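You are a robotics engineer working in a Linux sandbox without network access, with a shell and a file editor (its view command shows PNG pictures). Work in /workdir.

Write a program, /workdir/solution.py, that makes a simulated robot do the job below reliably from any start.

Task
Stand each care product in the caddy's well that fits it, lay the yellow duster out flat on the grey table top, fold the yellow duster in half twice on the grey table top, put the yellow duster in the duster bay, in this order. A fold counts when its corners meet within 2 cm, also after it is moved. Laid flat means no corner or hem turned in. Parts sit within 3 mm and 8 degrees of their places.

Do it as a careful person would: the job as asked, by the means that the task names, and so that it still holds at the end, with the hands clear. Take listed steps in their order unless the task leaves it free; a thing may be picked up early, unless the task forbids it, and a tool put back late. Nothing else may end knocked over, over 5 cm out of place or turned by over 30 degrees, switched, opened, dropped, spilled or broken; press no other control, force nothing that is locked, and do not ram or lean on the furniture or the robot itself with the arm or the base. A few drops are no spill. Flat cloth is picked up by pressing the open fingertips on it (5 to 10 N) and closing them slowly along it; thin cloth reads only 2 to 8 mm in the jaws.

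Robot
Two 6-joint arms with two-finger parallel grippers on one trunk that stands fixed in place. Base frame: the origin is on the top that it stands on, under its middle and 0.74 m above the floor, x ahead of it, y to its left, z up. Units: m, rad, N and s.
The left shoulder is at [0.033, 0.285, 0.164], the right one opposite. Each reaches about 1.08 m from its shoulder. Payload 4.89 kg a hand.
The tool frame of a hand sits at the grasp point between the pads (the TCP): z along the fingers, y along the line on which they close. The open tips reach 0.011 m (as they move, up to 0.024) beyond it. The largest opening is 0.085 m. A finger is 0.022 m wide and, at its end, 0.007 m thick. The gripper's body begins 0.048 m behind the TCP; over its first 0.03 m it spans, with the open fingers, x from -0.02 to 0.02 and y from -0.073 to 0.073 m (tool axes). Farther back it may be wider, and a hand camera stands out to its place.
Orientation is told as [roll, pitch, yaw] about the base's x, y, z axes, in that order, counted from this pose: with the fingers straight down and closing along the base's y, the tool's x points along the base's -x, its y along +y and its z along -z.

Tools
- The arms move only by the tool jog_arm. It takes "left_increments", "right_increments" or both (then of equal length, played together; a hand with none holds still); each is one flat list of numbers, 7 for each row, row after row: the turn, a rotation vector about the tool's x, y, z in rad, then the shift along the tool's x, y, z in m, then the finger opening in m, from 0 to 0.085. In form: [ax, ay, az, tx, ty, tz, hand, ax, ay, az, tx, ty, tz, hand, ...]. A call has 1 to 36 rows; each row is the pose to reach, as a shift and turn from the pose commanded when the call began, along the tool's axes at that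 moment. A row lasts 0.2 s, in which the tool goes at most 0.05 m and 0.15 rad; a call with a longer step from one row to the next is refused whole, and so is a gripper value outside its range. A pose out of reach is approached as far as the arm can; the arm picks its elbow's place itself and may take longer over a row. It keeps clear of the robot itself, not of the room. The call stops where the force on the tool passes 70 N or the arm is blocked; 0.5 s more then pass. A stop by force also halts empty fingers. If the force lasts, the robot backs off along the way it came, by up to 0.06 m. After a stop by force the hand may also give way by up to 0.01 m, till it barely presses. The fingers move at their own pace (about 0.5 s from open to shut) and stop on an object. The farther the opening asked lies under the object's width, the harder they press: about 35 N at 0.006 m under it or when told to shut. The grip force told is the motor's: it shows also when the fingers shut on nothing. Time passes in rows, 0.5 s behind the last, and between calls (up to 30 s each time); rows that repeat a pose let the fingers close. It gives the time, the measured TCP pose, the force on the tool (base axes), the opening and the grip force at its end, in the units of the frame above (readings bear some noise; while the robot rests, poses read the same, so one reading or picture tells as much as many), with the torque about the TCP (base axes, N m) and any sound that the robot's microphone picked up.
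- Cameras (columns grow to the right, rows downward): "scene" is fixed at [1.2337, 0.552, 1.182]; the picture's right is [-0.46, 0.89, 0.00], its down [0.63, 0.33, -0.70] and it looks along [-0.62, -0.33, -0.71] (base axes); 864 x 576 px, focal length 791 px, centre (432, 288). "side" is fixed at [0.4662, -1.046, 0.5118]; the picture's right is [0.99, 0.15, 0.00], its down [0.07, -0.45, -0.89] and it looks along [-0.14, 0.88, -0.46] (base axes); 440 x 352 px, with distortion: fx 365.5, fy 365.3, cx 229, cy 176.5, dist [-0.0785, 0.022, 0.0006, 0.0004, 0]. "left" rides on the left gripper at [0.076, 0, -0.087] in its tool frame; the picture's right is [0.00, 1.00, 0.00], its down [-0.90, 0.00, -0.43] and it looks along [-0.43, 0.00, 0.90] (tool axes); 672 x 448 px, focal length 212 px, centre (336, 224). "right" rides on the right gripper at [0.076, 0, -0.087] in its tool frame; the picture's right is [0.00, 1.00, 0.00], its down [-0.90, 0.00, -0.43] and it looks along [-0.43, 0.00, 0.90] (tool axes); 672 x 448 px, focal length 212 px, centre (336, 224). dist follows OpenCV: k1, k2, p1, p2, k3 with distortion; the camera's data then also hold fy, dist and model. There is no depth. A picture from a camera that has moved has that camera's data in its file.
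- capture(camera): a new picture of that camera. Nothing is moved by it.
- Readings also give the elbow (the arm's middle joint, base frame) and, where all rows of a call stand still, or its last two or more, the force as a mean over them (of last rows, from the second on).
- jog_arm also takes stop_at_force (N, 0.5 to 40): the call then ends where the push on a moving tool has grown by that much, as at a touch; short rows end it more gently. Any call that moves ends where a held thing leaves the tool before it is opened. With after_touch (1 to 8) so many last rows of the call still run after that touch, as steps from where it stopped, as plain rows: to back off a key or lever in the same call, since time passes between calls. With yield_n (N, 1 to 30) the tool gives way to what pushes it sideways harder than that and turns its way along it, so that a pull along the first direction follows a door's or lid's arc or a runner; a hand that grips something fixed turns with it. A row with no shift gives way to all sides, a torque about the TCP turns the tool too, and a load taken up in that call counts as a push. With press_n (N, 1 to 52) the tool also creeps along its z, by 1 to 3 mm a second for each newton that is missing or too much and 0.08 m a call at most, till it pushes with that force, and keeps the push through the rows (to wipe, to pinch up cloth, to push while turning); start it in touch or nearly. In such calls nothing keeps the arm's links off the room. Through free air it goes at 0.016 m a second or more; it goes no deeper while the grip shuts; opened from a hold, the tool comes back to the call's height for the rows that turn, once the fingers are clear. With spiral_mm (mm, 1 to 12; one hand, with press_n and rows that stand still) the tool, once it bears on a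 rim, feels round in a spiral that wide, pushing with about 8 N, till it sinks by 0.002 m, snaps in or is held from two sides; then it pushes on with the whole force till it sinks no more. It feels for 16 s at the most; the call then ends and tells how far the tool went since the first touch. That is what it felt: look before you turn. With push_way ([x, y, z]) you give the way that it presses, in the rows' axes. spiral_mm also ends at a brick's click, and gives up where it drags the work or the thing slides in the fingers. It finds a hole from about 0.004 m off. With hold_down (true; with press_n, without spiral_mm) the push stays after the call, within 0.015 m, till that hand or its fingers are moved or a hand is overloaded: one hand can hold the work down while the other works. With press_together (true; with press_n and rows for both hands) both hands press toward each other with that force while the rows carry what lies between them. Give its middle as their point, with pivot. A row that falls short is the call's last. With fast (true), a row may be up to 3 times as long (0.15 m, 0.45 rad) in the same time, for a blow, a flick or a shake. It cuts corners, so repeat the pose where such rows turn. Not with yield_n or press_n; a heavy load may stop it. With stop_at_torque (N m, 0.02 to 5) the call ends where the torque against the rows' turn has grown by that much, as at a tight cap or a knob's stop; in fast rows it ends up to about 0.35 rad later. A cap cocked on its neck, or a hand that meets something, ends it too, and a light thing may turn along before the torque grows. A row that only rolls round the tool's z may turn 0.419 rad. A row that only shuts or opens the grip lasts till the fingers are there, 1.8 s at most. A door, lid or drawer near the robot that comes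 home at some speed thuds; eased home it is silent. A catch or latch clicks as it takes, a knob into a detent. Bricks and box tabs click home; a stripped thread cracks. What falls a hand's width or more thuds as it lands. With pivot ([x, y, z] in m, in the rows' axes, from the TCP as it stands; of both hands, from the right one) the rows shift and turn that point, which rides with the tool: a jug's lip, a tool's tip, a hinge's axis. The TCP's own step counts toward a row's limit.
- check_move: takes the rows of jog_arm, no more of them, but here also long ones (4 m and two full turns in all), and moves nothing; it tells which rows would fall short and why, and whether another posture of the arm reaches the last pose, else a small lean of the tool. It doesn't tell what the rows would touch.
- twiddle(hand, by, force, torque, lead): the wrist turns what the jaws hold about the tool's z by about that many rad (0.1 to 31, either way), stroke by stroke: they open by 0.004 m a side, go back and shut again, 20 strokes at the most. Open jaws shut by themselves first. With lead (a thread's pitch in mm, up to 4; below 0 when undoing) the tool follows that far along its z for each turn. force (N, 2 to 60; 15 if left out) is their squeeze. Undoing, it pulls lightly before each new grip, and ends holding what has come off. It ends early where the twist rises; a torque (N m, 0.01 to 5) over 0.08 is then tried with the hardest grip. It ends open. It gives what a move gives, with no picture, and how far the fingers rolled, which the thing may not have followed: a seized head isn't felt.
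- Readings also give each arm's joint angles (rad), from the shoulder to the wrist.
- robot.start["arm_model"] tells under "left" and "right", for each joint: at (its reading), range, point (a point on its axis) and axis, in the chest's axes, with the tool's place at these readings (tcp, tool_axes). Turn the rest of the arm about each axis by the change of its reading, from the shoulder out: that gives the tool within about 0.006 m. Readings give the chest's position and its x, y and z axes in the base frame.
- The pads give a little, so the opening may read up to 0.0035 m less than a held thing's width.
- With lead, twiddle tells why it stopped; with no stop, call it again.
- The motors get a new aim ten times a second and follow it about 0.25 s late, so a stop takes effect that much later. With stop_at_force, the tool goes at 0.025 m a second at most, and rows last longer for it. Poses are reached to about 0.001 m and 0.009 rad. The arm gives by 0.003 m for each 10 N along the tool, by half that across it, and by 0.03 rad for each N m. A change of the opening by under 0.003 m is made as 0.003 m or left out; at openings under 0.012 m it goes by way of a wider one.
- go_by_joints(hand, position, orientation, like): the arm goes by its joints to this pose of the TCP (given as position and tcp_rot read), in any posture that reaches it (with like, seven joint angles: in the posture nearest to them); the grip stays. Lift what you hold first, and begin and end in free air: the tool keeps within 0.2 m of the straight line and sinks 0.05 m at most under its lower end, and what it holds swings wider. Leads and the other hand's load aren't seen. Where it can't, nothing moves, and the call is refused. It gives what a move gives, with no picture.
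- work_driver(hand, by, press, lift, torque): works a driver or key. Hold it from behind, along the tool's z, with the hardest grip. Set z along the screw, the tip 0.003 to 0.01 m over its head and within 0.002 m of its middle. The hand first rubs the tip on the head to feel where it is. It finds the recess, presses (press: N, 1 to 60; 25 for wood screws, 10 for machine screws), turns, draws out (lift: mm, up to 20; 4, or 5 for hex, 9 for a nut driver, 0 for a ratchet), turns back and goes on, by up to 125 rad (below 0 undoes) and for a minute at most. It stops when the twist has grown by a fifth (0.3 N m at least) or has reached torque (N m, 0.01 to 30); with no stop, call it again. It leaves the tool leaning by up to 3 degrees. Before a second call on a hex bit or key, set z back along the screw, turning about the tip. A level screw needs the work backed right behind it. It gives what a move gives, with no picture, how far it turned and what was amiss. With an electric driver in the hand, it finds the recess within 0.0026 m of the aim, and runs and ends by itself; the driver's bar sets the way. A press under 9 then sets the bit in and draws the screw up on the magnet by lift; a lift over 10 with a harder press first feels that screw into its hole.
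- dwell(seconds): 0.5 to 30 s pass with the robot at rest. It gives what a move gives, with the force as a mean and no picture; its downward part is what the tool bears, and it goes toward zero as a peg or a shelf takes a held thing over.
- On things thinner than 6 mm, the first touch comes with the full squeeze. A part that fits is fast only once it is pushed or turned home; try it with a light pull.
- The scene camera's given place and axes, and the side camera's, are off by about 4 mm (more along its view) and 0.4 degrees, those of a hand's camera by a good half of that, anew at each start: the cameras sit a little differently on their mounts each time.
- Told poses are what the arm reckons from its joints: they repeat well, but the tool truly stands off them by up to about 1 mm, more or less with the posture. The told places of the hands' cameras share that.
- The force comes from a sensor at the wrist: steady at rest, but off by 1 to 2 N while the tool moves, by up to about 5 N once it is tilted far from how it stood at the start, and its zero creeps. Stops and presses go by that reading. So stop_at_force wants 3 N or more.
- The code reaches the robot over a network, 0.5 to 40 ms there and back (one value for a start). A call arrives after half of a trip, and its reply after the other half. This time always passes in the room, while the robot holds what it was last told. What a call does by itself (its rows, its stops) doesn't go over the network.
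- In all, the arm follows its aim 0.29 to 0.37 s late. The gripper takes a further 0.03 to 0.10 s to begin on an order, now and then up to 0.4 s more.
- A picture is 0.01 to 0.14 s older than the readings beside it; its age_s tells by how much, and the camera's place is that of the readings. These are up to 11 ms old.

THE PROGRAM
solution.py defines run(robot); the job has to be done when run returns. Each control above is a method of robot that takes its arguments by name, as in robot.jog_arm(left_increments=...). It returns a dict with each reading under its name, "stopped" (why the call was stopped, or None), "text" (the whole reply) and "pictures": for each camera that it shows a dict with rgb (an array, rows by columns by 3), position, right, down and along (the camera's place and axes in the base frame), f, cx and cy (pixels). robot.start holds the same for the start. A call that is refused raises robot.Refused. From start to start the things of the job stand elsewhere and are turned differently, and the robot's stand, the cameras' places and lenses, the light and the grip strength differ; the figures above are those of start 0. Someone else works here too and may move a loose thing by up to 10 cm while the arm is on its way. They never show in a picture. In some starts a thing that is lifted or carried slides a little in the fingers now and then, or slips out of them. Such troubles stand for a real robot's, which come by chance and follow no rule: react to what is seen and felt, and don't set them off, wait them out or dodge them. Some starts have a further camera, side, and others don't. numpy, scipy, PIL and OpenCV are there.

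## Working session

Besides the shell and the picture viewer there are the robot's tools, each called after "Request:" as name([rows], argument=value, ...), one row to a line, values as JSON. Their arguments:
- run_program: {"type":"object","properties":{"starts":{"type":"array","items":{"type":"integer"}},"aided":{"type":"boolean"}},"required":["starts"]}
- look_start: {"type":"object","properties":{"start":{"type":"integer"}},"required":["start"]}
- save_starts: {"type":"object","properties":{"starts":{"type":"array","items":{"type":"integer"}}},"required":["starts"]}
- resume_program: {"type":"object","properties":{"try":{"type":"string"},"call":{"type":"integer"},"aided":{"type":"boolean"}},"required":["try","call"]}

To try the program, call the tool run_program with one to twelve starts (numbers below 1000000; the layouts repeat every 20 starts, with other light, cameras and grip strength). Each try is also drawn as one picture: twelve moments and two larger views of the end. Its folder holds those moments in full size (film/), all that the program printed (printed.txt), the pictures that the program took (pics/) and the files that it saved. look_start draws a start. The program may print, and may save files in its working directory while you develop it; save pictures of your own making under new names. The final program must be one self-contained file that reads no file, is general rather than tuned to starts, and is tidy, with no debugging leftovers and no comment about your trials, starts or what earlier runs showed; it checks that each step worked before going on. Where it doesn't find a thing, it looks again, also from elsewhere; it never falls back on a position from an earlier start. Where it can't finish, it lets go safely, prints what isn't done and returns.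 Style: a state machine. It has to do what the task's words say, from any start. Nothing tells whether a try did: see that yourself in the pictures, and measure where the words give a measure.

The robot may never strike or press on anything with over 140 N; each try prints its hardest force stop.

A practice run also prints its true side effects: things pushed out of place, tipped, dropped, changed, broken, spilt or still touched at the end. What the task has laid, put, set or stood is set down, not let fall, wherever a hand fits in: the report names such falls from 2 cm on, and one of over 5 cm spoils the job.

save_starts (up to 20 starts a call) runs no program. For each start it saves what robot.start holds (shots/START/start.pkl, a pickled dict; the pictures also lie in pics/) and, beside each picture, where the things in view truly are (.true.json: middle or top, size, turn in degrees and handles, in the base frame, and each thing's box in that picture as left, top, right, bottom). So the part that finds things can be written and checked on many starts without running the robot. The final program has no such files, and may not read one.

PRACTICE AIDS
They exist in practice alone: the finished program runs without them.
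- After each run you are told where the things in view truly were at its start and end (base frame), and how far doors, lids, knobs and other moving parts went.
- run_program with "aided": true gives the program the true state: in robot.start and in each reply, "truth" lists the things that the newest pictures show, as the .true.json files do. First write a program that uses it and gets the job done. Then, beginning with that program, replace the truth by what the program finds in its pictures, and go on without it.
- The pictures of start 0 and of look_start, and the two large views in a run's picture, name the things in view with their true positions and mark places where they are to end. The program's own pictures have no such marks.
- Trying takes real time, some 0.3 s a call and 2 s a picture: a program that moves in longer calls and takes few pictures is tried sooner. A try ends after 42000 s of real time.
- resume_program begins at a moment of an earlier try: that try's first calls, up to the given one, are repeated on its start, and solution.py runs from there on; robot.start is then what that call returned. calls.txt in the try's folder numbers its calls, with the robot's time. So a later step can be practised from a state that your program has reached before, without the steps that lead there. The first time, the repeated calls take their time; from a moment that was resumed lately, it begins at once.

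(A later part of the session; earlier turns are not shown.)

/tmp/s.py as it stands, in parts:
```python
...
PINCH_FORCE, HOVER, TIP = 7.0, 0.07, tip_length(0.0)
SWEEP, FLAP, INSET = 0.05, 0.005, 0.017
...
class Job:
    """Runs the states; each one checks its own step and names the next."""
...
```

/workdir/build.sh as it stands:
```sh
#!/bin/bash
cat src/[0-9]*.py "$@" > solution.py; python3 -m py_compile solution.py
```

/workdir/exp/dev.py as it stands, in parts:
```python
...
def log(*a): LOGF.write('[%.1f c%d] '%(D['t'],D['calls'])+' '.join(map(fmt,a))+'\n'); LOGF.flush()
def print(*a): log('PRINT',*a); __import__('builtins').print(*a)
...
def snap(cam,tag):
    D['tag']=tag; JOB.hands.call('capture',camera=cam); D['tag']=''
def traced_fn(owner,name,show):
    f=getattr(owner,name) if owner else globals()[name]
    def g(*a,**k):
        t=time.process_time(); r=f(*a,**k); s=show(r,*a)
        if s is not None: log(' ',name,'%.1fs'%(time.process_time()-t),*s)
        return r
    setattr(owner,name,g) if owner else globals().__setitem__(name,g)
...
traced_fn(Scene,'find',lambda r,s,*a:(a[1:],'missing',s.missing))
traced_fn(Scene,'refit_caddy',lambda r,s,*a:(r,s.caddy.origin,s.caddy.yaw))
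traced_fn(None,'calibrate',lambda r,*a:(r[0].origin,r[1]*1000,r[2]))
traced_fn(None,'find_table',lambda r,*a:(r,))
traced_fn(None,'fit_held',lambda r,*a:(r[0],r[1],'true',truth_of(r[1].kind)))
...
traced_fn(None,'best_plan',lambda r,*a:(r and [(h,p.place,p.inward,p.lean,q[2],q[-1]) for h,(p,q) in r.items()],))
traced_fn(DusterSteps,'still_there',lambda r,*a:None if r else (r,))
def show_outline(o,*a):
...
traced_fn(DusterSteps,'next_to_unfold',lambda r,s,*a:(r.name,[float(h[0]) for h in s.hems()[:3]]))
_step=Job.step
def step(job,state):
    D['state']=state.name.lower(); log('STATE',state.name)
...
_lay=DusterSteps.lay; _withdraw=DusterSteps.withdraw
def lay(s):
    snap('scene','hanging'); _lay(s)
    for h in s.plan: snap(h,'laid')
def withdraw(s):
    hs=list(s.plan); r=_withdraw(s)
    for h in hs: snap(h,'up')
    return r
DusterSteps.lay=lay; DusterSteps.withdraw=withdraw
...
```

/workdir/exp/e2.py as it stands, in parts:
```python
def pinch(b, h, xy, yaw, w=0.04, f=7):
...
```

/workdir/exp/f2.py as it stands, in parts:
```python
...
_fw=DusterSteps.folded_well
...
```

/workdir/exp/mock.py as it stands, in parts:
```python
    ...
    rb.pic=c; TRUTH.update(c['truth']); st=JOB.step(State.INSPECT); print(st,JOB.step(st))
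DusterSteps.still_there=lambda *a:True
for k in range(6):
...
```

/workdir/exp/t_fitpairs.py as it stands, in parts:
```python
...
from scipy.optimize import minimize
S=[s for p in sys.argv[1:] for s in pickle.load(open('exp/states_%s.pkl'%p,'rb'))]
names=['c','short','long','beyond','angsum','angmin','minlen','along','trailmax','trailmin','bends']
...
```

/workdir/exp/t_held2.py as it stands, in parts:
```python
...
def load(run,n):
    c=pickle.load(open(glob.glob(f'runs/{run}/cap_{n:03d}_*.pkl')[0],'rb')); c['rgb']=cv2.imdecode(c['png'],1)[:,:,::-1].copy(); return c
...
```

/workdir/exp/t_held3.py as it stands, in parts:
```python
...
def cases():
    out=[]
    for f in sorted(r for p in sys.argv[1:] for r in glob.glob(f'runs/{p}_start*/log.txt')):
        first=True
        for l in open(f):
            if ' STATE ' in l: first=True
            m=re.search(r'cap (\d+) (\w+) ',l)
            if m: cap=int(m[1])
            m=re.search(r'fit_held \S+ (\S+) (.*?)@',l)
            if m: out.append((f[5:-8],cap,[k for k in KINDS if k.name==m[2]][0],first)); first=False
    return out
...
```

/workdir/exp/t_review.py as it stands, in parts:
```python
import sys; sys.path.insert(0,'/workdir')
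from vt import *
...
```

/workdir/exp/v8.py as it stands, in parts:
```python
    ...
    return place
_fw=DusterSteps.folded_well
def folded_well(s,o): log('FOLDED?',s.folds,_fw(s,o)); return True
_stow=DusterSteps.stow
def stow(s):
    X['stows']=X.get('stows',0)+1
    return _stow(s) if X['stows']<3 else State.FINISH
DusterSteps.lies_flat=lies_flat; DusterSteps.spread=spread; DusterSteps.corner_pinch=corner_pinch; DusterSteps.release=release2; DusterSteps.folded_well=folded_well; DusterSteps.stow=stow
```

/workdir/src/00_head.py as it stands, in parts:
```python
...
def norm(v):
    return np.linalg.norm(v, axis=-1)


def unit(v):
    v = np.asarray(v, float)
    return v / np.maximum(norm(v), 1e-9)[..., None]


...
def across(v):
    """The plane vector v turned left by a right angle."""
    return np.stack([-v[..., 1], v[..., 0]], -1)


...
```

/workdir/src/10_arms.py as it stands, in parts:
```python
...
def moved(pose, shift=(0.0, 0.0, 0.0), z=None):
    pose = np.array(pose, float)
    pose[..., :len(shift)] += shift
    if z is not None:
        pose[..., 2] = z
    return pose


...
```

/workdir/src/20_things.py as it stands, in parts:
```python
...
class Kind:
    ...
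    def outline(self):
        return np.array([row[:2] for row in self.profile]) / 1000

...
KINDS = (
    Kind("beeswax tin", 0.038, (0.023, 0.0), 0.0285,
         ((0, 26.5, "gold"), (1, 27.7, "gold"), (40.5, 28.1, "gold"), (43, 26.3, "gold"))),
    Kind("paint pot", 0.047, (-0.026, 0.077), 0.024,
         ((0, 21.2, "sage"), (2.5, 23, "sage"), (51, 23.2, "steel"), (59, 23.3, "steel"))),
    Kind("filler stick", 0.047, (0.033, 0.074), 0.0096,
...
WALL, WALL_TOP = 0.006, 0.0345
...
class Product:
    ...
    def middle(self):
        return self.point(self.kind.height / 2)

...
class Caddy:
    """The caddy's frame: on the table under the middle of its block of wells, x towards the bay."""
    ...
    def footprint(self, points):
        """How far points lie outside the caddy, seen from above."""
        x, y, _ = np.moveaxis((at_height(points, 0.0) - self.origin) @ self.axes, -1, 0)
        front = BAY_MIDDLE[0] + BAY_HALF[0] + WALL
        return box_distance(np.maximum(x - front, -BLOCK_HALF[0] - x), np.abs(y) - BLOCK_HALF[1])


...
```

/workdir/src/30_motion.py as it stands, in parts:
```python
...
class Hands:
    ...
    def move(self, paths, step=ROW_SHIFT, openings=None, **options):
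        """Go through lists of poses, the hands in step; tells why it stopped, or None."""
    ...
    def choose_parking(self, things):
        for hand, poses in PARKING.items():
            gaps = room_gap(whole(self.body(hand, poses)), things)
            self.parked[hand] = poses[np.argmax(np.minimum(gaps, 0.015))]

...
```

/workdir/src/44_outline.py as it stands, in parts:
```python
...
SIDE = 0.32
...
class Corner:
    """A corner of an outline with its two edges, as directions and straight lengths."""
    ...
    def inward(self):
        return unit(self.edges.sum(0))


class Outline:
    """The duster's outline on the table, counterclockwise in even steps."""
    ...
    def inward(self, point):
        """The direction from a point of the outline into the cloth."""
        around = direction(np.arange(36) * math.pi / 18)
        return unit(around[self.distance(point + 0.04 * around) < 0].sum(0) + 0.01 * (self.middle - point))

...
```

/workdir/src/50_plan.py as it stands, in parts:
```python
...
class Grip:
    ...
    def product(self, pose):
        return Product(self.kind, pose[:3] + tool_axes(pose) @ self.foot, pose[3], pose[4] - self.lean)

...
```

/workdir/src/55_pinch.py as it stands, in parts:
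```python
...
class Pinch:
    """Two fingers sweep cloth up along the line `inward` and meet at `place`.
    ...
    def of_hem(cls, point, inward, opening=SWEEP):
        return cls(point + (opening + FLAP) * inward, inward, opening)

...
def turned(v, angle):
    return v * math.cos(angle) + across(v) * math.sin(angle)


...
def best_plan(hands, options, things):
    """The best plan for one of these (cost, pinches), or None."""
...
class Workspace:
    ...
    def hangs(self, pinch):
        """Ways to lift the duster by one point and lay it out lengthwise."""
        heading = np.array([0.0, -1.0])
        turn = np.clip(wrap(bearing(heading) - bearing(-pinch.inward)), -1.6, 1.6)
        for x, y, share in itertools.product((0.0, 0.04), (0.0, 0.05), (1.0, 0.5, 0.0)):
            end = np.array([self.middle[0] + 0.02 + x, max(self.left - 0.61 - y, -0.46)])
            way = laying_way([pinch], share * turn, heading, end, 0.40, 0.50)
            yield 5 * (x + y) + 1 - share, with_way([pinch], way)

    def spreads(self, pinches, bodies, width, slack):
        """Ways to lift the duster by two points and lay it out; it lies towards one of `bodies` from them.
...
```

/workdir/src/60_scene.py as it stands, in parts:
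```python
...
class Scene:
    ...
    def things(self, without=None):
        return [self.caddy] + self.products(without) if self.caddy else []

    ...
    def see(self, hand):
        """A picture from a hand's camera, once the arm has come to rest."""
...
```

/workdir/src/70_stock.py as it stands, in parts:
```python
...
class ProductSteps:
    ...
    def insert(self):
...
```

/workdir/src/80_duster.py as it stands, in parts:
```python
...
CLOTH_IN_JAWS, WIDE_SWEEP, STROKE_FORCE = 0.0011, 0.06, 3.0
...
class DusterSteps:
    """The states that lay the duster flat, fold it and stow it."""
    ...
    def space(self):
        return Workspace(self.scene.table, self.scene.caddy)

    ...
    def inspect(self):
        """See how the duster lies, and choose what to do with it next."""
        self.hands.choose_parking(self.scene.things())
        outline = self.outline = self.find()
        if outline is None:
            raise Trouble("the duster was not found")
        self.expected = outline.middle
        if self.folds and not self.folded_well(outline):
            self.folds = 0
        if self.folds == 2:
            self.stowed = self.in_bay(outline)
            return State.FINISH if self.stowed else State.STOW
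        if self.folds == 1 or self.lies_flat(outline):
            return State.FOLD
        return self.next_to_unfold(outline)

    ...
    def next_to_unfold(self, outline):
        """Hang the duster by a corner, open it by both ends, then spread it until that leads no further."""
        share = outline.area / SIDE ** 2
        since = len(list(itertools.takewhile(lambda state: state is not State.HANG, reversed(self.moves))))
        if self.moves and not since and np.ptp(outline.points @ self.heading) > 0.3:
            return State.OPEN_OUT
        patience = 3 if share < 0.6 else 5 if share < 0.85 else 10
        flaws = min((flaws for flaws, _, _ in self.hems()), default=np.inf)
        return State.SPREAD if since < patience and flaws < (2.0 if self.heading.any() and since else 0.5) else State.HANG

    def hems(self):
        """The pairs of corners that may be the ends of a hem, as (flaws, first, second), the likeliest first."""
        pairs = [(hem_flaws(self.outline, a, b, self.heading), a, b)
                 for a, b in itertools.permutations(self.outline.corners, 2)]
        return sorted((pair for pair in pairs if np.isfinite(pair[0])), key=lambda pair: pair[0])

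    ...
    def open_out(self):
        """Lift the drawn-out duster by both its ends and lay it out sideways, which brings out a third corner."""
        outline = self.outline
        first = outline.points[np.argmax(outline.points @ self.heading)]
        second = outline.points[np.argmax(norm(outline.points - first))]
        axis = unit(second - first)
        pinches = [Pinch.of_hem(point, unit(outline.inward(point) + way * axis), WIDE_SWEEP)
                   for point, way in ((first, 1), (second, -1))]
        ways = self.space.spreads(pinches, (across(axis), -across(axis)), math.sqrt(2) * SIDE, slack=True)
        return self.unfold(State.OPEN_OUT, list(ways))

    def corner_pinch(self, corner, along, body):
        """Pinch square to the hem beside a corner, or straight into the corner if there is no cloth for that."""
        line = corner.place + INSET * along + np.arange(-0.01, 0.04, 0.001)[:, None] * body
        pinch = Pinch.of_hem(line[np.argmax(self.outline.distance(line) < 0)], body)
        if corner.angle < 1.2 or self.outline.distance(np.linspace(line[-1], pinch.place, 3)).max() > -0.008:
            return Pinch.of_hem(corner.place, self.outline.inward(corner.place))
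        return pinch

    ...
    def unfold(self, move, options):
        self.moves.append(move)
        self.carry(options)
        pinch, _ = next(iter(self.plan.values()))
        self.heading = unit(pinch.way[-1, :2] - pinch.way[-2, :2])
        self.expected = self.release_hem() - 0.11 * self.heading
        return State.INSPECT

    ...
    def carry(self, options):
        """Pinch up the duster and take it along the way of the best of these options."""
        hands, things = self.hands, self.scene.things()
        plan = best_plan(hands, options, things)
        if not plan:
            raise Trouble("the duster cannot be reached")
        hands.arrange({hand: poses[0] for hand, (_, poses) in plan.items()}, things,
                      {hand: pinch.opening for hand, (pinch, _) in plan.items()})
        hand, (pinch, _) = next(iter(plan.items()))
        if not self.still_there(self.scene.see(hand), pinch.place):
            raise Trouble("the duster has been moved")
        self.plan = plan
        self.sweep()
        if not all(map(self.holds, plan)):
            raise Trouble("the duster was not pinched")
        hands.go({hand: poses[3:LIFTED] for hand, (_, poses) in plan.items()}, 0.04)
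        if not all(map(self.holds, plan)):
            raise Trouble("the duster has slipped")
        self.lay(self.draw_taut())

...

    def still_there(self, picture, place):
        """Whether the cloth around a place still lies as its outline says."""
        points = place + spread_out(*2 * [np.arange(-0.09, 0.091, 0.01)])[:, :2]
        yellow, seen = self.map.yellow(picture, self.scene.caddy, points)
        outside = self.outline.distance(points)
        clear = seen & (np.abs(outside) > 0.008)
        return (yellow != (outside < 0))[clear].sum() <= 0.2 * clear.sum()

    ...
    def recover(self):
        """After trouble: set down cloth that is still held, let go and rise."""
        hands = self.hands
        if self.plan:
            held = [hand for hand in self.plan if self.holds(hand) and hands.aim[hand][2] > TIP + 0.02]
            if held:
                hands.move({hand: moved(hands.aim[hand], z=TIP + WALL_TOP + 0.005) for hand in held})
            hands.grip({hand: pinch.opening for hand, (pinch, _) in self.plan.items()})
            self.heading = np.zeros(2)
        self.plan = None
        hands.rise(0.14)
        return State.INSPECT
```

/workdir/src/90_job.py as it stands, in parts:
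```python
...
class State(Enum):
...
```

```bash
cd /workdir; cat > exp/ed.py <<'EOF'
def sub(p,pairs):
    s=open(p).read()
    for a,b in pairs:
        assert s.count(a)==1,(p,a,s.count(a))
        s=s.replace(a,b)
    open(p,'w').write(s)
def between(p,a,b,new):
    s=open(p).read(); i=s.index(a); j=s.index(b,i); open(p,'w').write(s[:i]+new+s[j:])
EOF
PYTHONPATH=exp python3 - <<'EOF'
from ed import *
p='src/80_duster.py'
sub(p,[("""            self.folds = 0
        if self.folds == 2:""","""            print("The fold is not true, so the duster is opened again.")
            self.folds = 0
            return State.HANG
        if self.folds == 2:"""),
("""            if held:
                hands.move({hand: moved(hands.aim[hand], z=TIP + WALL_TOP + 0.005) for hand in held})
""","""            if held:
                clear = min(self.scene.caddy.footprint(hands.aim[hand]) for hand in held) > 0.06
                hands.move({hand: moved(hands.aim[hand], z=TIP + 0.01 + (0.0 if clear else WALL_TOP)) for hand in held})
"""),
("""        return (yellow != (outside < 0))[clear].sum() <= 0.2 * clear.sum()""","""        return (yellow != (outside < 0))[clear].sum() / max(clear.sum(), 1)"""),
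("""    def still_there(self, picture, place):
        \"\"\"Whether the cloth around a place still lies as its outline says.\"\"\"""","""    def changed(self, picture, place):
        \"\"\"The share of the table around a place where the cloth no longer lies as its outline says.\"\"\""""),
("        if not self.still_there(self.scene.see(hand), pinch.place):","        if self.changed(self.scene.see(hand), pinch.place) > 0.2:"),
])
sub('exp/dev.py',[("traced_fn(DusterSteps,'still_there',lambda r,*a:None if r else (r,))","traced_fn(DusterSteps,'changed',lambda r,*a:(float(r),))\ntraced_fn(DusterSteps,'draw_taut',lambda r,s:(list(r.values()),) if len(r)>1 else None)\ntraced_fn(DusterSteps,'lies_flat',lambda r,*a:(r,))"),
("""def lay(s):
    snap('scene','hanging'); _lay(s)
    for h in s.plan: snap(h,'laid')""","""def lay(s,lacking):
    if D['state'] in ('fold','stow'): snap('scene','hanging')
    _lay(s,lacking)
    if D['state'] in ('fold','stow'):
        for h in s.plan: snap(h,'laid')"""),
("    for h in hs: snap(h,'up')\n",""),
("""            print("x")""" if 0 else "_step=Job.step\n","""_fw=DusterSteps.folded_well
def folded_well(s,o):
    r=_fw(s,o); c=np.array(TRUTH['yellow duster']['own_corners']); d=np.sort(norm(c[:,None]-c)[np.triu_indices(4,1)]); gap=d[1] if s.folds==1 else d[-1]
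    log('FOLDED?',s.folds,r,'gap',round(gap*1000),(c-c.mean(0))*1000); return gap<.03
if os.path.exists('/workdir/exp/TRUST_TRUTH'): DusterSteps.folded_well=folded_well
_step=Job.step
""")])
EOF
touch exp/TRUST_TRUTH
cat > exp/t_policy.py <<'EOF'
import os,sys,glob,pickle,numpy as np
sys.path.insert(0,'/workdir'); import tools,cv2
exec(compile(''.join(open(f).read() for f in sorted(glob.glob('/workdir/src/[0-9]*.py'))),'src','exec'),globals())
S=pickle.load(open('exp/states_%s.pkl'%sys.argv[1],'rb'))
class R: pass
class Got(Exception): pass
def carry(s,options):
    t=time.time(); s.plan=best_plan(s.hands,options,s.scene.things()); s.t=time.time()-t; raise Got
DusterSteps.carry=carry
ims=[];lab=[]
for s in S:
    if s['open']>.88: continue
    k=int(s['run'].split('start')[1]); r=R(); r.start=pickle.load(open(f'/workdir/shots/{k%20}/start.pkl','rb')); J=Job(r); sc=J.scene; du=J.duster
    L=open(s['run']+'/log.txt').read().splitlines()
    t=[l for l in L if ' find_table ' in l][-1]; sc.table=np.array(eval(t[t.index('[['):]))
    t=[l for l in L if 'refit_caddy' in l][-1].split('s ',1)[1].split(' ',1)[1]; sc.caddy=Caddy(np.array(eval(t[:t.index(']')+1])),float(t.split()[-1])); sc.seated=list(KINDS); J.hands.choose_parking(sc.things())
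    o=Outline.__new__(Outline); o.points,o.area,o.middle,o.cut=s['points'],s['area'],s['middle'],s['cut']; o.corners=[Corner(*c) for c in s['corners']]; du.outline=o
    du.heading=np.zeros(2) if s['head'] is None else s['head']
    du.moves={None:[],'HANG':[State.HANG],'KITE':[State.HANG,State.OPEN_OUT],'OPEN_OUT':[State.HANG,State.OPEN_OUT],'SPREAD':[State.HANG,State.OPEN_OUT,State.SPREAD]}[s['last']]
    st=du.next_to_unfold(o)
    try: J.duster_steps[st]()
    except Got: pass
    T=s['true'][:,:2]; out=''
    if du.plan:
        for h,(p,q) in du.plan.items():
            e=norm(T-(p.place-p.inward*(p.opening+FLAP))); out+=' %s%d:%2.0f'%(h[0],e.argmin(),e.min()*1000)
        if len(du.plan)==2: out+=' sep %.2f end %s'%(norm(np.subtract(*[p.place for p,_ in du.plan.values()])),np.mean([p.way[-1,:2] for p,_ in du.plan.values()],0).round(2))
    print(k,s['cap'],s['last'],s['open'],'->',st.name,np.round([h[0] for h in du.hems()[:2]],1),out or 'NO PLAN','%.1fs'%du.t,flush=True)
EOF
python3 exp/t_policy.py 008
```

```text
0 48 None 0.32 -> HANG [1.7 1.8]  l2:56 0.0s
0 53 HANG 0.36 -> OPEN_OUT [-0.5 -0.1]  l0: 2 r2:50 sep 0.20 end [ 0.28 -0.02] 0.0s
0 60 KITE 0.65 -> SPREAD [-1.5 -0.6]  l0:25 r1: 2 sep 0.25 end [0.47 0.  ] 0.0s
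0 67 SPREAD 0.84 -> SPREAD [-1.5 -1.4]  l3:39 r2:15 sep 0.25 end [ 0.27 -0.  ] 0.0s
0 74 SPREAD 0.78 -> SPREAD [-1.2 -1.2]  l3:39 r2:11 sep 0.25 end [0.27 0.  ] 0.0s
0 81 SPREAD 0.87 -> SPREAD [-2.5 -1.6]  l0:17 r1:15 sep 0.29 end [0.47 0.  ] 0.0s
0 132 None 0.33 -> HANG [1.5 2.1]  l3:146 0.0s
0 134 None 0.32 -> HANG [2.1 2.1]  l0:214 0.0s
1 49 None 0.3 -> HANG [1.6 1.7]  r3: 3 0.0s
1 54 HANG 0.63 -> OPEN_OUT [-1.   0.3]  l1: 2 r3: 1 sep 0.25 end [ 0.47 -0.12] 0.0s
1 61 KITE 0.69 -> SPREAD [-2.1 -1.2]  l1:16 r0:17 sep 0.26 end [ 0.47 -0.08] 0.0s
1 110 SPREAD 0.86 -> SPREAD [-1.4 -1.4]  l1: 8 r0:15 sep 0.30 end [ 0.47 -0.08] 0.0s
1 117 SPREAD 0.76 -> SPREAD [-1.2 -1.2]  l1:50 r0:16 sep 0.24 end [ 0.47 -0.08] 0.0s
1 124 SPREAD 0.67 -> SPREAD [-0.9 -0.8]  l1:12 r0:14 sep 0.30 end [ 0.47 -0.08] 0.0s
1 129 HANG 0.37 -> OPEN_OUT [-0.8 -0.5]  l0: 8 r2:96 sep 0.18 end [ 0.28 -0.12] 0.0s
1 136 KITE 0.36 -> SPREAD [-0.8  0.1]  l3:14 r2:38 sep 0.19 end [ 0.28 -0.08] 0.1s
11 94 None 0.33 -> HANG [1.6 1.9]  r3: 2 0.0s
11 99 HANG 0.62 -> OPEN_OUT [-0.3  0.2]  l1:31 r3: 1 sep 0.25 end [ 0.23 -0.09] 0.1s
11 106 KITE 0.53 -> SPREAD [-1.6 -0.2]  l1: 7 r0: 1 sep 0.21 end [ 0.42 -0.08] 0.0s
11 111 HANG 0.44 -> OPEN_OUT [-0.4  0.8]  l2: 5 r0:18 sep 0.25 end [ 0.23 -0.09] 0.1s
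11 118 KITE 0.33 -> SPREAD [-0.6  0.1]  l3:39 r0:36 sep 0.20 end [ 0.42 -0.08] 0.0s
11 123 HANG 0.32 -> OPEN_OUT [-1.  -0.6] NO PLAN 0.9s
11 124 None 0.32 -> HANG [0.8 1. ]  r2: 2 0.0s
11 129 HANG 0.4 -> OPEN_OUT [-0.3  0.1]  l0: 5 r2:41 sep 0.27 end [ 0.42 -0.09] 0.1s
11 130 None 0.4 -> HANG [1.2 1.7]  r2:51 0.0s
11 135 HANG 0.41 -> OPEN_OUT [-0.6 -0.5] NO PLAN 1.0s
11 142 KITE 0.57 -> SPREAD [-1.3 -0.3]  l0: 3 r1: 2 sep 0.19 end [ 0.23 -0.08] 0.0s
11 147 HANG 0.54 -> OPEN_OUT [-0.   0.9]  l3: 4 r1: 1 sep 0.26 end [ 0.23 -0.09] 0.1s
11 148 None 0.54 -> HANG [2.  2.3]  r3: 1 0.0s
11 152 None 0.44 -> HANG [1.1 1.4]  r3: 2 0.0s
12 48 None 0.35 -> HANG [1.8 2. ]  l0:26 0.0s
12 53 HANG 0.33 -> OPEN_OUT [-1.3 -1.2]  l2: 6 r0:23 sep 0.19 end [ 0.27 -0.  ] 0.0s
12 60 KITE 0.39 -> SPREAD [-0.7 -0.6]  l2: 9 r3:25 sep 0.21 end [0.47 0.  ] 0.0s
12 65 HANG 0.39 -> OPEN_OUT [-0.6 -0.6]  l0: 2 r2:64 sep 0.24 end [0.27 0.  ] 0.0s
12 72 KITE 0.51 -> SPREAD [-1.3 -1.3]  l0:11 r1:24 sep 0.25 end [ 0.47 -0.  ] 0.0s
12 77 HANG 0.68 -> OPEN_OUT [-1.  -0.7]  l3:14 r1:13 sep 0.25 end [0.27 0.  ] 0.0s
12 84 KITE 0.41 -> SPREAD [-1.  -0.9]  l3:17 r2: 0 sep 0.23 end [0.47 0.  ] 0.0s
12 89 HANG 0.43 -> OPEN_OUT [0.3 0.9]  l0: 2 r2: 6 sep 0.28 end [ 0.27 -0.  ] 0.0s
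12 96 KITE 0.37 -> SPREAD [-1.  -0.8]  l1: 5 r2: 2 sep 0.20 end [0.27 0.  ] 0.0s
12 101 HANG 0.43 -> OPEN_OUT [-0.2 -0.2]  l0: 4 r2:20 sep 0.27 end [0.27 0.  ] 0.0s
12 108 KITE 0.46 -> SPREAD [-0.9 -0.4]  l0: 1 r1: 7 sep 0.24 end [0.47 0.  ] 0.0s
12 113 HANG 0.4 -> OPEN_OUT [-0.6 -0.1]  l2: 4 r0:38 sep 0.27 end [0.27 0.  ] 0.0s
12 120 KITE 0.48 -> SPREAD [-1.1 -1.1]  l2:15 r1:20 sep 0.26 end [0.47 0.  ] 0.0s
12 125 HANG 0.27 -> OPEN_OUT [-0.3 -0.3]  l2: 2 r0:35 sep 0.22 end [ 0.27 -0.  ] 0.0s
14 54 None 0.27 -> HANG [1.9 2. ]  l2:50 0.0s
14 59 HANG 0.29 -> OPEN_OUT [-0.9 -0.8]  l0: 1 r2:51 sep 0.20 end [0.47 0.  ] 0.0s
14 66 KITE 0.47 -> SPREAD [-1.2 -0.8]  l0:14 r3:19 sep 0.22 end [0.28 0.  ] 0.0s
14 71 HANG 0.46 -> OPEN_OUT [0.2 0.6]  l1:49 r3: 4 sep 0.22 end [ 0.28 -0.  ] 0.0s
14 78 KITE 0.75 -> SPREAD [-1.3 -0.6]  l1:17 r0:22 sep 0.23 end [0.28 0.  ] 0.0s
14 83 HANG 0.48 -> OPEN_OUT [-1.1 -0.6]  l1: 3 r3:62 sep 0.20 end [0.28 0.  ] 0.0s
14 90 KITE 0.39 -> SPREAD [-0.6 -0.2]  l1:31 r2:22 sep 0.18 end [ 0.47 -0.  ] 0.0s
14 95 HANG 0.33 -> OPEN_OUT [-0.5 -0.2]  l3: 2 r1:43 sep 0.18 end [0.28 0.  ] 0.0s
14 102 KITE 0.32 -> SPREAD [-0.9 -0.7]  l3:18 r0: 5 sep 0.16 end [0.47 0.  ] 1.2s
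14 107 HANG 0.36 -> OPEN_OUT [-1.2 -1.1]  l3:28 r1:38 sep 0.19 end [0.28 0.  ] 0.0s
14 114 KITE 0.29 -> SPREAD [-0.4  0.2]  l3:28 r1:51 sep 0.24 end [0.47 0.  ] 0.5s
14 119 HANG 0.23 -> SPREAD [0.1 0.7] NO PLAN 1.6s
14 124 HANG 0.37 -> OPEN_OUT [-0.9 -0.8]  l1: 3 r3:25 sep 0.21 end [0.28 0.  ] 0.0s
14 131 KITE 0.35 -> SPREAD [-0.5  0.1]  l2:17 r3: 6 sep 0.20 end [0.47 0.  ] 0.0s
17 46 None 0.31 -> HANG [1.5 1.7]  l3: 1 0.0s
17 51 HANG 0.61 -> OPEN_OUT [ 6.8 12.9]  l1:23 r3:31 sep 0.25 end [ 0.28 -0.07] 0.0s
17 58 KITE 0.5 -> SPREAD [-0.9 -0.8]  l2:18 r3:73 sep 0.21 end [ 0.47 -0.03] 0.1s
17 63 HANG 0.42 -> OPEN_OUT [-0.4  0.1]  l0: 3 r2:25 sep 0.28 end [ 0.27 -0.07] 0.0s
17 70 KITE 0.47 -> SPREAD [-1.4 -1.1]  l1: 8 r2:34 sep 0.19 end [ 0.47 -0.03] 0.2s
17 77 SPREAD 0.44 -> SPREAD [-1.  -0.9]  l1:13 r2: 4 sep 0.22 end [ 0.47 -0.03] 0.1s
17 82 HANG 0.31 -> OPEN_OUT [-0.  0.]  l2:15 r0:54 sep 0.18 end [ 0.28 -0.07] 0.0s
17 90 KITE 0.25 -> SPREAD [-1.1 -0.3]  l2:15 r3:70 sep 0.24 end [ 0.47 -0.03] 0.0s
17 95 HANG 0.34 -> OPEN_OUT [-1.  -0.7]  l0: 1 r2: 7 sep 0.19 end [ 0.28 -0.07] 0.0s
17 102 KITE 0.41 -> SPREAD [-0.2  0.1]  l3:12 r2: 5 sep 0.21 end [ 0.47 -0.03] 0.3s
17 107 HANG 0.32 -> SPREAD [-1.  -0.2]  l0: 3 r3:75 sep 0.17 end [ 0.47 -0.03] 1.3s
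17 112 HANG 0.36 -> OPEN_OUT [-0.4 -0.1]  l0: 1 r2: 2 sep 0.23 end [ 0.28 -0.07] 0.0s
17 119 KITE 0.29 -> SPREAD [-0.2 -0. ]  l3:13 r2:21 sep 0.20 end [ 0.27 -0.03] 0.1s
17 124 HANG 0.33 -> OPEN_OUT [-0.6  0. ]  l2: 3 r0:28 sep 0.24 end [ 0.28 -0.07] 0.0s
19 46 None 0.32 -> HANG [1.6 1.7]  r3: 2 0.0s
19 51 HANG 0.64 -> OPEN_OUT [-1.5 -0.3]  l1: 5 r3: 8 sep 0.25 end [ 0.28 -0.07] 0.0s
19 58 SPREAD 0.7 -> SPREAD [-1.6 -1.1]  l2:16 r3:27 sep 0.25 end [ 0.47 -0.03] 0.0s
19 107 SPREAD 0.86 -> SPREAD [-2.1 -1.5]  l2:17 r3:16 sep 0.28 end [ 0.47 -0.  ] 0.0s
19 114 SPREAD 0.76 -> SPREAD [-2.2 -1.2]  l2:18 r3:16 sep 0.28 end [ 0.47 -0.03] 0.0s
19 119 HANG 0.41 -> OPEN_OUT [0.3 0.4]  l0: 6 r2:32 sep 0.26 end [ 0.28 -0.07] 0.0s
19 126 KITE 0.4 -> SPREAD [-0.6 -0.1]  l1:36 r2:17 sep 0.22 end [ 0.47 -0.03] 0.0s
19 133 SPREAD 0.37 -> SPREAD [-1.5 -0.9]  l3:14 r2:34 sep 0.21 end [ 0.47 -0.03] 0.0s
3 52 None 0.3 -> HANG [1.3 1.5]  l2:47 0.0s
3 57 HANG 0.38 -> OPEN_OUT [-1.1 -0.3]  l0: 3 r2:64 sep 0.24 end [ 0.28 -0.07] 0.0s
3 64 KITE 0.52 -> SPREAD [-1.2 -0.7]  l0: 3 r3:18 sep 0.24 end [ 0.28 -0.03] 0.0s
3 113 SPREAD 0.88 -> SPREAD [-2.3 -1.4]  l0:21 r3:18 sep 0.28 end [ 0.28 -0.  ] 0.0s
3 136 None 0.31 -> HANG [1.6 2.1]  r1:103 0.0s
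5 49 None 0.32 -> HANG [1.7 1.8]  r3: 2 0.0s
5 54 HANG 0.37 -> OPEN_OUT [-0.5 -0.2]  l1:13 r3: 4 sep 0.21 end [ 0.47 -0.12] 0.0s
5 62 KITE 0.35 -> SPREAD [-0.3 -0.2]  l2:80 r3:25 sep 0.20 end [ 0.28 -0.08] 0.1s
5 67 HANG 0.38 -> OPEN_OUT [-0.4 -0.1]  l3: 7 r1:45 sep 0.23 end [ 0.47 -0.12] 0.0s
5 75 KITE 0.51 -> SPREAD [-1.1 -1. ]  l3:42 r0:13 sep 0.22 end [ 0.47 -0.08] 0.8s
5 80 HANG 0.34 -> OPEN_OUT [-0.6 -0.5]  l0: 3 r2:48 sep 0.18 end [ 0.47 -0.12] 0.0s
5 87 KITE 0.32 -> SPREAD [0.3 0.6]  l0: 4 r1:60 sep 0.18 end [ 0.28 -0.08] 0.0s
5 92 HANG 0.3 -> SPREAD [-0.8 -0.4]  l0:10 r2:37 sep 0.17 end [ 0.28 -0.08] 0.1s
5 97 HANG 0.34 -> OPEN_OUT [-0.5 -0.2]  l0:22 r2:34 sep 0.19 end [ 0.28 -0.12] 0.0s
5 105 KITE 0.3 -> SPREAD [-1.4 -0.6]  l0:68 r2:55 sep 0.24 end [ 0.47 -0.08] 0.0s
5 110 HANG 0.31 -> OPEN_OUT [-0.6 -0.5]  l0: 8 r1:40 sep 0.18 end [ 0.27 -0.12] 0.0s
5 115 HANG 0.36 -> OPEN_OUT [-0.3 -0. ]  l2: 1 r0:97 sep 0.17 end [ 0.47 -0.12] 0.3s
5 120 HANG 0.34 -> OPEN_OUT [-1.4 -1.3]  l0: 5 r2:27 sep 0.23 end [ 0.47 -0.12] 0.0s
5 127 SPREAD 0.32 -> SPREAD [-1.   0.4]  l0: 6 r1:13 sep 0.27 end [ 0.28 -0.08] 0.2s
6 78 None 0.33 -> HANG [1.9 1.9]  r3: 1 0.0s
6 83 HANG 0.59 -> OPEN_OUT [-1.2 -0.6]  l1: 4 r3:34 sep 0.26 end [ 0.28 -0.17] 0.0s
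6 90 KITE 0.43 -> SPREAD [-0.9 -0.8]  l0:17 r3:56 sep 0.18 end [ 0.47 -0.13] 0.2s
6 95 HANG 0.37 -> OPEN_OUT [-0.7 -0.2]  l2:28 r0:31 sep 0.22 end [ 0.28 -0.14] 0.1s
6 102 KITE 0.51 -> SPREAD [-1.4 -0.9]  l2: 2 r1:17 sep 0.24 end [ 0.47 -0.1 ] 0.4s
6 107 HANG 0.47 -> OPEN_OUT [-0.3 -0.2]  l3:10 r1: 3 sep 0.23 end [ 0.27 -0.17] 0.1s
6 114 KITE 0.51 -> SPREAD [-1.7 -1.4]  l3:12 r2:18 sep 0.23 end [ 0.47 -0.1 ] 0.1s
6 119 HANG 0.36 -> OPEN_OUT [-0.3 -0. ]  l0: 5 r2: 1 sep 0.28 end [ 0.28 -0.17] 0.1s
6 126 KITE 0.35 -> SPREAD [0.2 0.3]  l3:75 r2: 3 sep 0.24 end [ 0.47 -0.13] 0.1s
6 132 HANG 0.28 -> SPREAD [0.1] NO PLAN 0.5s
6 137 HANG 0.3 -> OPEN_OUT [-0.4  0.7]  l2: 4 r0:14 sep 0.27 end [ 0.28 -0.14] 0.1s
6 144 KITE 0.3 -> SPREAD [0.2 0.5]  l1:18 r0: 8 sep 0.17 end [ 0.47 -0.1 ] 0.1s
6 149 HANG 0.3 -> OPEN_OUT [-0.2  0.6]  l2: 3 r0:87 sep 0.18 end [ 0.27 -0.17] 0.0s
6 154 HANG 0.25 -> HANG [0.5 0.7]  r1:98 0.0s
7 49 None 0.3 -> HANG [1.4 1.5]  r2:36 0.0s
7 54 HANG 0.47 -> OPEN_OUT [-1.1 -0.6]  l0: 4 r2:52 sep 0.25 end [ 0.28 -0.07] 0.0s
7 61 KITE 0.38 -> SPREAD [-0.5 -0.1]  l0: 3 r1:19 sep 0.17 end [ 0.47 -0.03] 0.0s
7 66 HANG 0.36 -> SPREAD [-1.8 -1.1]  l0: 5 r2:31 sep 0.22 end [ 0.28 -0.03] 0.2s
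7 71 HANG 0.39 -> OPEN_OUT [0.6 0.9]  l2:17 r0: 9 sep 0.28 end [ 0.28 -0.07] 0.0s
7 78 KITE 0.61 -> SPREAD [-1.5 -1.4]  l3:18 r0:36 sep 0.22 end [ 0.28 -0.03] 0.1s
7 85 SPREAD 0.74 -> SPREAD [-1.5 -0.3]  l2:11 r3:20 sep 0.28 end [ 0.28 -0.03] 0.0s
7 106 SPREAD 0.87 -> SPREAD [-2.4 -1.7]  l1:17 r0:18 sep 0.28 end [ 0.47 -0.  ] 0.0s
9 50 None 0.28 -> HANG [1.7 1.8]  l3: 2 0.0s
9 55 HANG 0.42 -> OPEN_OUT [0.6 0.6]  l1:44 r3: 2 sep 0.22 end [ 0.28 -0.  ] 0.0s
9 62 KITE 0.52 -> SPREAD [-1.3 -0.6]  l1:43 r2:16 sep 0.21 end [0.47 0.  ] 0.0s
9 69 SPREAD 0.64 -> SPREAD [-1.  -0.7]  l0: 4 r3:16 sep 0.25 end [0.28 0.  ] 0.0s
9 76 SPREAD 0.64 -> SPREAD [-1.4 -0.8]  l0:17 r3:17 sep 0.28 end [0.28 0.  ] 0.0s
9 81 HANG 0.36 -> OPEN_OUT [-0.7  0.2]  l2: 3 r0:35 sep 0.27 end [0.28 0.  ] 0.0s
9 88 KITE 0.32 -> SPREAD [0.3 0.5]  l2: 3 r3:23 sep 0.22 end [ 0.47 -0.  ] 0.0s
9 93 HANG 0.43 -> OPEN_OUT [-0.4 -0.4]  l2:20 r0:19 sep 0.25 end [0.28 0.  ] 0.0s
9 100 KITE 0.4 -> SPREAD [-1.  -0.6]  l2:11 r1: 1 sep 0.18 end [0.28 0.  ] 0.0s
9 105 HANG 0.44 -> OPEN_OUT [-1.2 -0.2]  l3:56 r1:11 sep 0.20 end [ 0.28 -0.  ] 0.0s
9 112 SPREAD 0.61 -> SPREAD [-1.2 -0.8]  l2:18 r1:41 sep 0.24 end [0.28 0.  ] 0.0s
9 117 HANG 0.56 -> OPEN_OUT [-0.2 -0.1]  l3:33 r1:33 sep 0.22 end [0.28 0.  ] 0.0s
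9 124 KITE 0.47 -> SPREAD [-1.1 -0.9]  l3:24 r2:15 sep 0.24 end [ 0.47 -0.  ] 0.0s
9 129 HANG 0.43 -> OPEN_OUT [0.5 0.7]  l0:18 r2:17 sep 0.26 end [0.28 0.  ] 0.0s
```

```bash
cd /workdir; PYTHONPATH=exp python3 - <<'EOF'
from ed import *
between('src/80_duster.py','        axis = unit(second - first)\n','    def corner_pinch','''        axis, options = unit(second - first), []
        for twists in itertools.product((0.0, -0.45, 0.45), (0.0, -0.45, 0.45)):
            pinches = [Pinch.of_hem(point, turned(unit(outline.inward(point) + way * axis), twist), WIDE_SWEEP)
                       for point, way, twist in zip((first, second), (1, -1), twists)]
            ways = self.space.spreads(pinches, (across(axis), -across(axis)), math.sqrt(2) * SIDE, slack=True)
            options += [(cost + 4 * np.abs(twists).sum(), led) for cost, led in ways]
        return self.unfold(State.OPEN_OUT, options)

''')
sub('src/55_pinch.py',[("np.array([self.middle[0] + 0.02 + x, max(","np.array([max(self.middle[0] + 0.02, 0.38) + x, max(")])
sub('exp/mock.py',[("DusterSteps.still_there=lambda *a:True","DusterSteps.changed=lambda *a:0")])
EOF
./build.sh exp/dev.py; PYTHONPATH=. timeout 500 python3 exp/mock.py 2>&1 | tail -30; grep "jog" /tmp/mock_start4/log.txt | tail -14 | cut -c1-200; python3 exp/t_policy.py 008 | grep -c "NO PLAN"
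```

```text
Traceback (most recent call last):
  File "/workdir/exp/mock.py", line 1, in <module>
    import os,sys,glob,pickle,numpy as np,tools,cv2
  File "/workdir/tools.py", line 1, in <module>
    import pickle, glob, json, cv2, numpy as np, os, sys
ModuleNotFoundError: No module named 'cv2'
[260.7 c192]   jog 11 {'press_n': 7.0}  l [0.4424, 0.0, 0.0318, 0.0, 0.35, 0.0] w 0.002 F [0.0, 0.0, 0.0] r [0.3181, -0.0, 0.0318, 0.0, -0.35, -0.0] w 0.002 F [0.0, 0.0, 0.0]
[263.2 c193]   jog 10   l [0.4388, -0.185, 0.2037, 0.0, 0.35, 0.0] w 0.002 F [0.0, 0.0, 0.0] r [0.3112, -0.185, 0.2037, 0.0, -0.35, -0.0] w 0.002 F [0.0, 0.0, 0.0]
[265.9 c195]   jog 11   l [0.4388, 0.0552, 0.0327, 0.0, 0.35, -0.01] w 0.002 F [0.0, 0.0, 0.0] r [0.3112, 0.0552, 0.0327, 0.0, -0.35, -0.01] w 0.002 F [0.0, 0.0, 0.0]
[267.4 c198]   jog 5   l [0.4388, 0.0552, 0.0327, 0.0, 0.35, -0.01] w 0.02 F [0.0, 0.0, 0.0] r [0.3112, 0.0552, 0.0327, 0.0, -0.35, -0.01] w 0.02 F [0.0, 0.0, 0.0]
[268.5 c199]   jog 3   l [0.4663, 0.056, 0.1079, 0.0, 0.35, -0.01] w 0.02 F [0.0, 0.0, 0.0] r [0.2837, 0.056, 0.1079, 0.0, -0.35, -0.01] w 0.02 F [0.0, 0.0, 0.0]
[272.0 c202]   jog 15   l [0.381, 0.0545, 0.0964, 0.0, 0.0, 0.0] w 0.04 F [0.0, 0.0, 0.0] r [0.4993, -0.5, 0.402, 0.0, 0.0, -0.0] w 0.085 F [0.0, 0.0, 0.0]
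[272.9 c204]   jog 2   l [0.381, 0.0545, 0.0275, 0.0, 0.0, 0.0] w 0.04 F [0.0, 0.0, 0.0]
[275.6 c205]   jog 11 {'press_n': 7.0}  l [0.381, 0.0345, 0.0294, 0.0, 0.0, 0.0] w 0.002 F [0.0, 0.0, 0.0]
[276.7 c206]   jog 3   l [0.3848, 0.0883, 0.086, -0.1862, 0.0, 0.0] w 0.002 F [0.0, 0.0, 0.0]
[280.8 c208]   jog 18   l [0.442, 0.471, 0.0395, -0.0, 0.0, 0.0] w 0.002 F [0.0, 0.0, 0.0]
[282.3 c210]   jog 5   l [0.442, 0.491, 0.0395, 0.0, 0.0, 0.0] w 0.04 F [0.0, 0.0, 0.0]
[283.4 c211]   jog 3   l [0.442, 0.491, 0.1195, 0.0, 0.0, 0.0] w 0.04 F [0.0, 0.0, 0.0]
[284.1 c213]   jog 1   l [0.442, 0.491, 0.1421, 0.0, 0.0, 0.0] w 0.04 F [0.0, 0.0, 0.0]
[285.8 c214]   jog 6   l [0.5, 0.5, 0.4021, 0.0, 0.0, 0.0] w 0.085 F [0.0, 0.0, 0.0] r [0.4993, -0.5, 0.402, 0.0, 0.0, -0.0] w 0.085 F [0.0, 0.0, 0.0]
2
```

```bash
cd /workdir; PYTHONPATH=$PYTHONPATH:/workdir timeout 500 python3 exp/mock.py 2>&1 | tail -30; grep "jog" /tmp/mock_start4/log.txt | tail -14 | cut -c1-200; grep -c CRASH /tmp/mock_start4/log.txt; python3 exp/t_policy.py 008 | grep "NO PLAN"
```

```text
State.HANG State.INSPECT
State.SPREAD State.INSPECT
State.SPREAD State.INSPECT
State.SPREAD State.INSPECT
State.SPREAD State.INSPECT
State.SPREAD State.INSPECT
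State.HANG State.INSPECT
State.INSPECT
State.INSPECT
State.INSPECT
State.INSPECT
State.INSPECT
State.INSPECT
State.INSPECT [ 1. -0.] [0.39377127 0.        ]
State.INSPECT [-0.  1.] [0.375      0.01877127]
State.INSPECT [0. 1.] [0.442      0.46720755] False
Not done: the duster is not in its bay
[345.8 c166]   jog 10   l [0.4413, -0.185, 0.2036, 0.0, 0.45, 0.0] w 0.002 F [0.0, 0.0, 0.0] r [0.3087, -0.185, 0.2036, 0.0, -0.45, 0.0] w 0.002 F [0.0, 0.0, 0.0]
[348.7 c167]   jog 12   l [0.4394, 0.0688, 0.0328, 0.0, 0.45, -0.6] w 0.002 F [0.0, 0.0, 0.0] r [0.3106, 0.0688, 0.0328, 0.0, -0.45, -0.6] w 0.002 F [0.0, 0.0, 0.0]
[350.0 c168]   jog 4   l [0.4394, 0.0688, 0.0328, 0.0, 0.45, -0.6] w 0.02 F [0.0, 0.0, 0.0] r [0.3106, 0.0688, 0.0328, 0.0, -0.45, -0.6] w 0.02 F [0.0, 0.0, 0.0]
[351.1 c169]   jog 3   l [0.4681, 0.1139, 0.0922, 0.0, 0.45, -0.6] w 0.02 F [0.0, 0.0, 0.0] r [0.2819, 0.1139, 0.0922, 0.0, -0.45, -0.6] w 0.02 F [0.0, 0.0, 0.0]
[355.0 c170]   jog 17   r [0.4991, -0.5, 0.4019, 0.0, -0.0, -0.0] w 0.085 F [0.0, 0.0, 0.0]
[356.7 c171]   jog 6   l [0.3812, 0.0665, 0.0963, 0.0, 0.0, 0.0] w 0.042 F [0.0, 0.0, 0.0]
[357.6 c173]   jog 2   l [0.3812, 0.069, 0.0303, 0.0, 0.0, -0.1193] w 0.042 F [0.0, 0.0, 0.0]
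[360.3 c174]   jog 11 {'press_n': 7.0, 'push_way': [0.0, 0.11904761904761904, 0.9928885458091926]}  l [0.3812, 0.0528, 0.0303, 0.0, 0.0, -0.3047] w 0.002 F [0.0, 0.0, 0.0]
[361.8 c175]   jog 5   l [0.3848, 0.1006, 0.086, -0.1829, 0.0, 0.0] w 0.002 F [0.0, 0.0, 0.0]
[366.1 c176]   jog 19   l [0.442, 0.4976, 0.0404, 0.0, 0.0, -0.3] w 0.002 F [0.0, 0.0, 0.0]
[367.4 c177]   jog 4   l [0.442, 0.4976, 0.0404, 0.0, 0.0, -0.3] w 0.02 F [0.0, 0.0, 0.0]
[368.5 c178]   jog 3   l [0.442, 0.5212, 0.1169, 0.0, 0.0, -0.3] w 0.02 F [0.0, 0.0, 0.0]
[369.2 c179]   jog 1   l [0.442, 0.5212, 0.1421, 0.0, 0.0, -0.3] w 0.02 F [0.0, 0.0, 0.0]
[370.9 c180]   jog 6   l [0.5, 0.5004, 0.4021, 0.0, 0.0, 0.0] w 0.085 F [0.0, 0.0, 0.0] r [0.4991, -0.5, 0.4019, 0.0, 0.0, -0.0] w 0.085 F [0.0, 0.0, 0.0]
0
14 119 HANG 0.23 -> SPREAD [0.1 0.7] NO PLAN 1.5s
6 132 HANG 0.28 -> SPREAD [0.1] NO PLAN 0.5s
```

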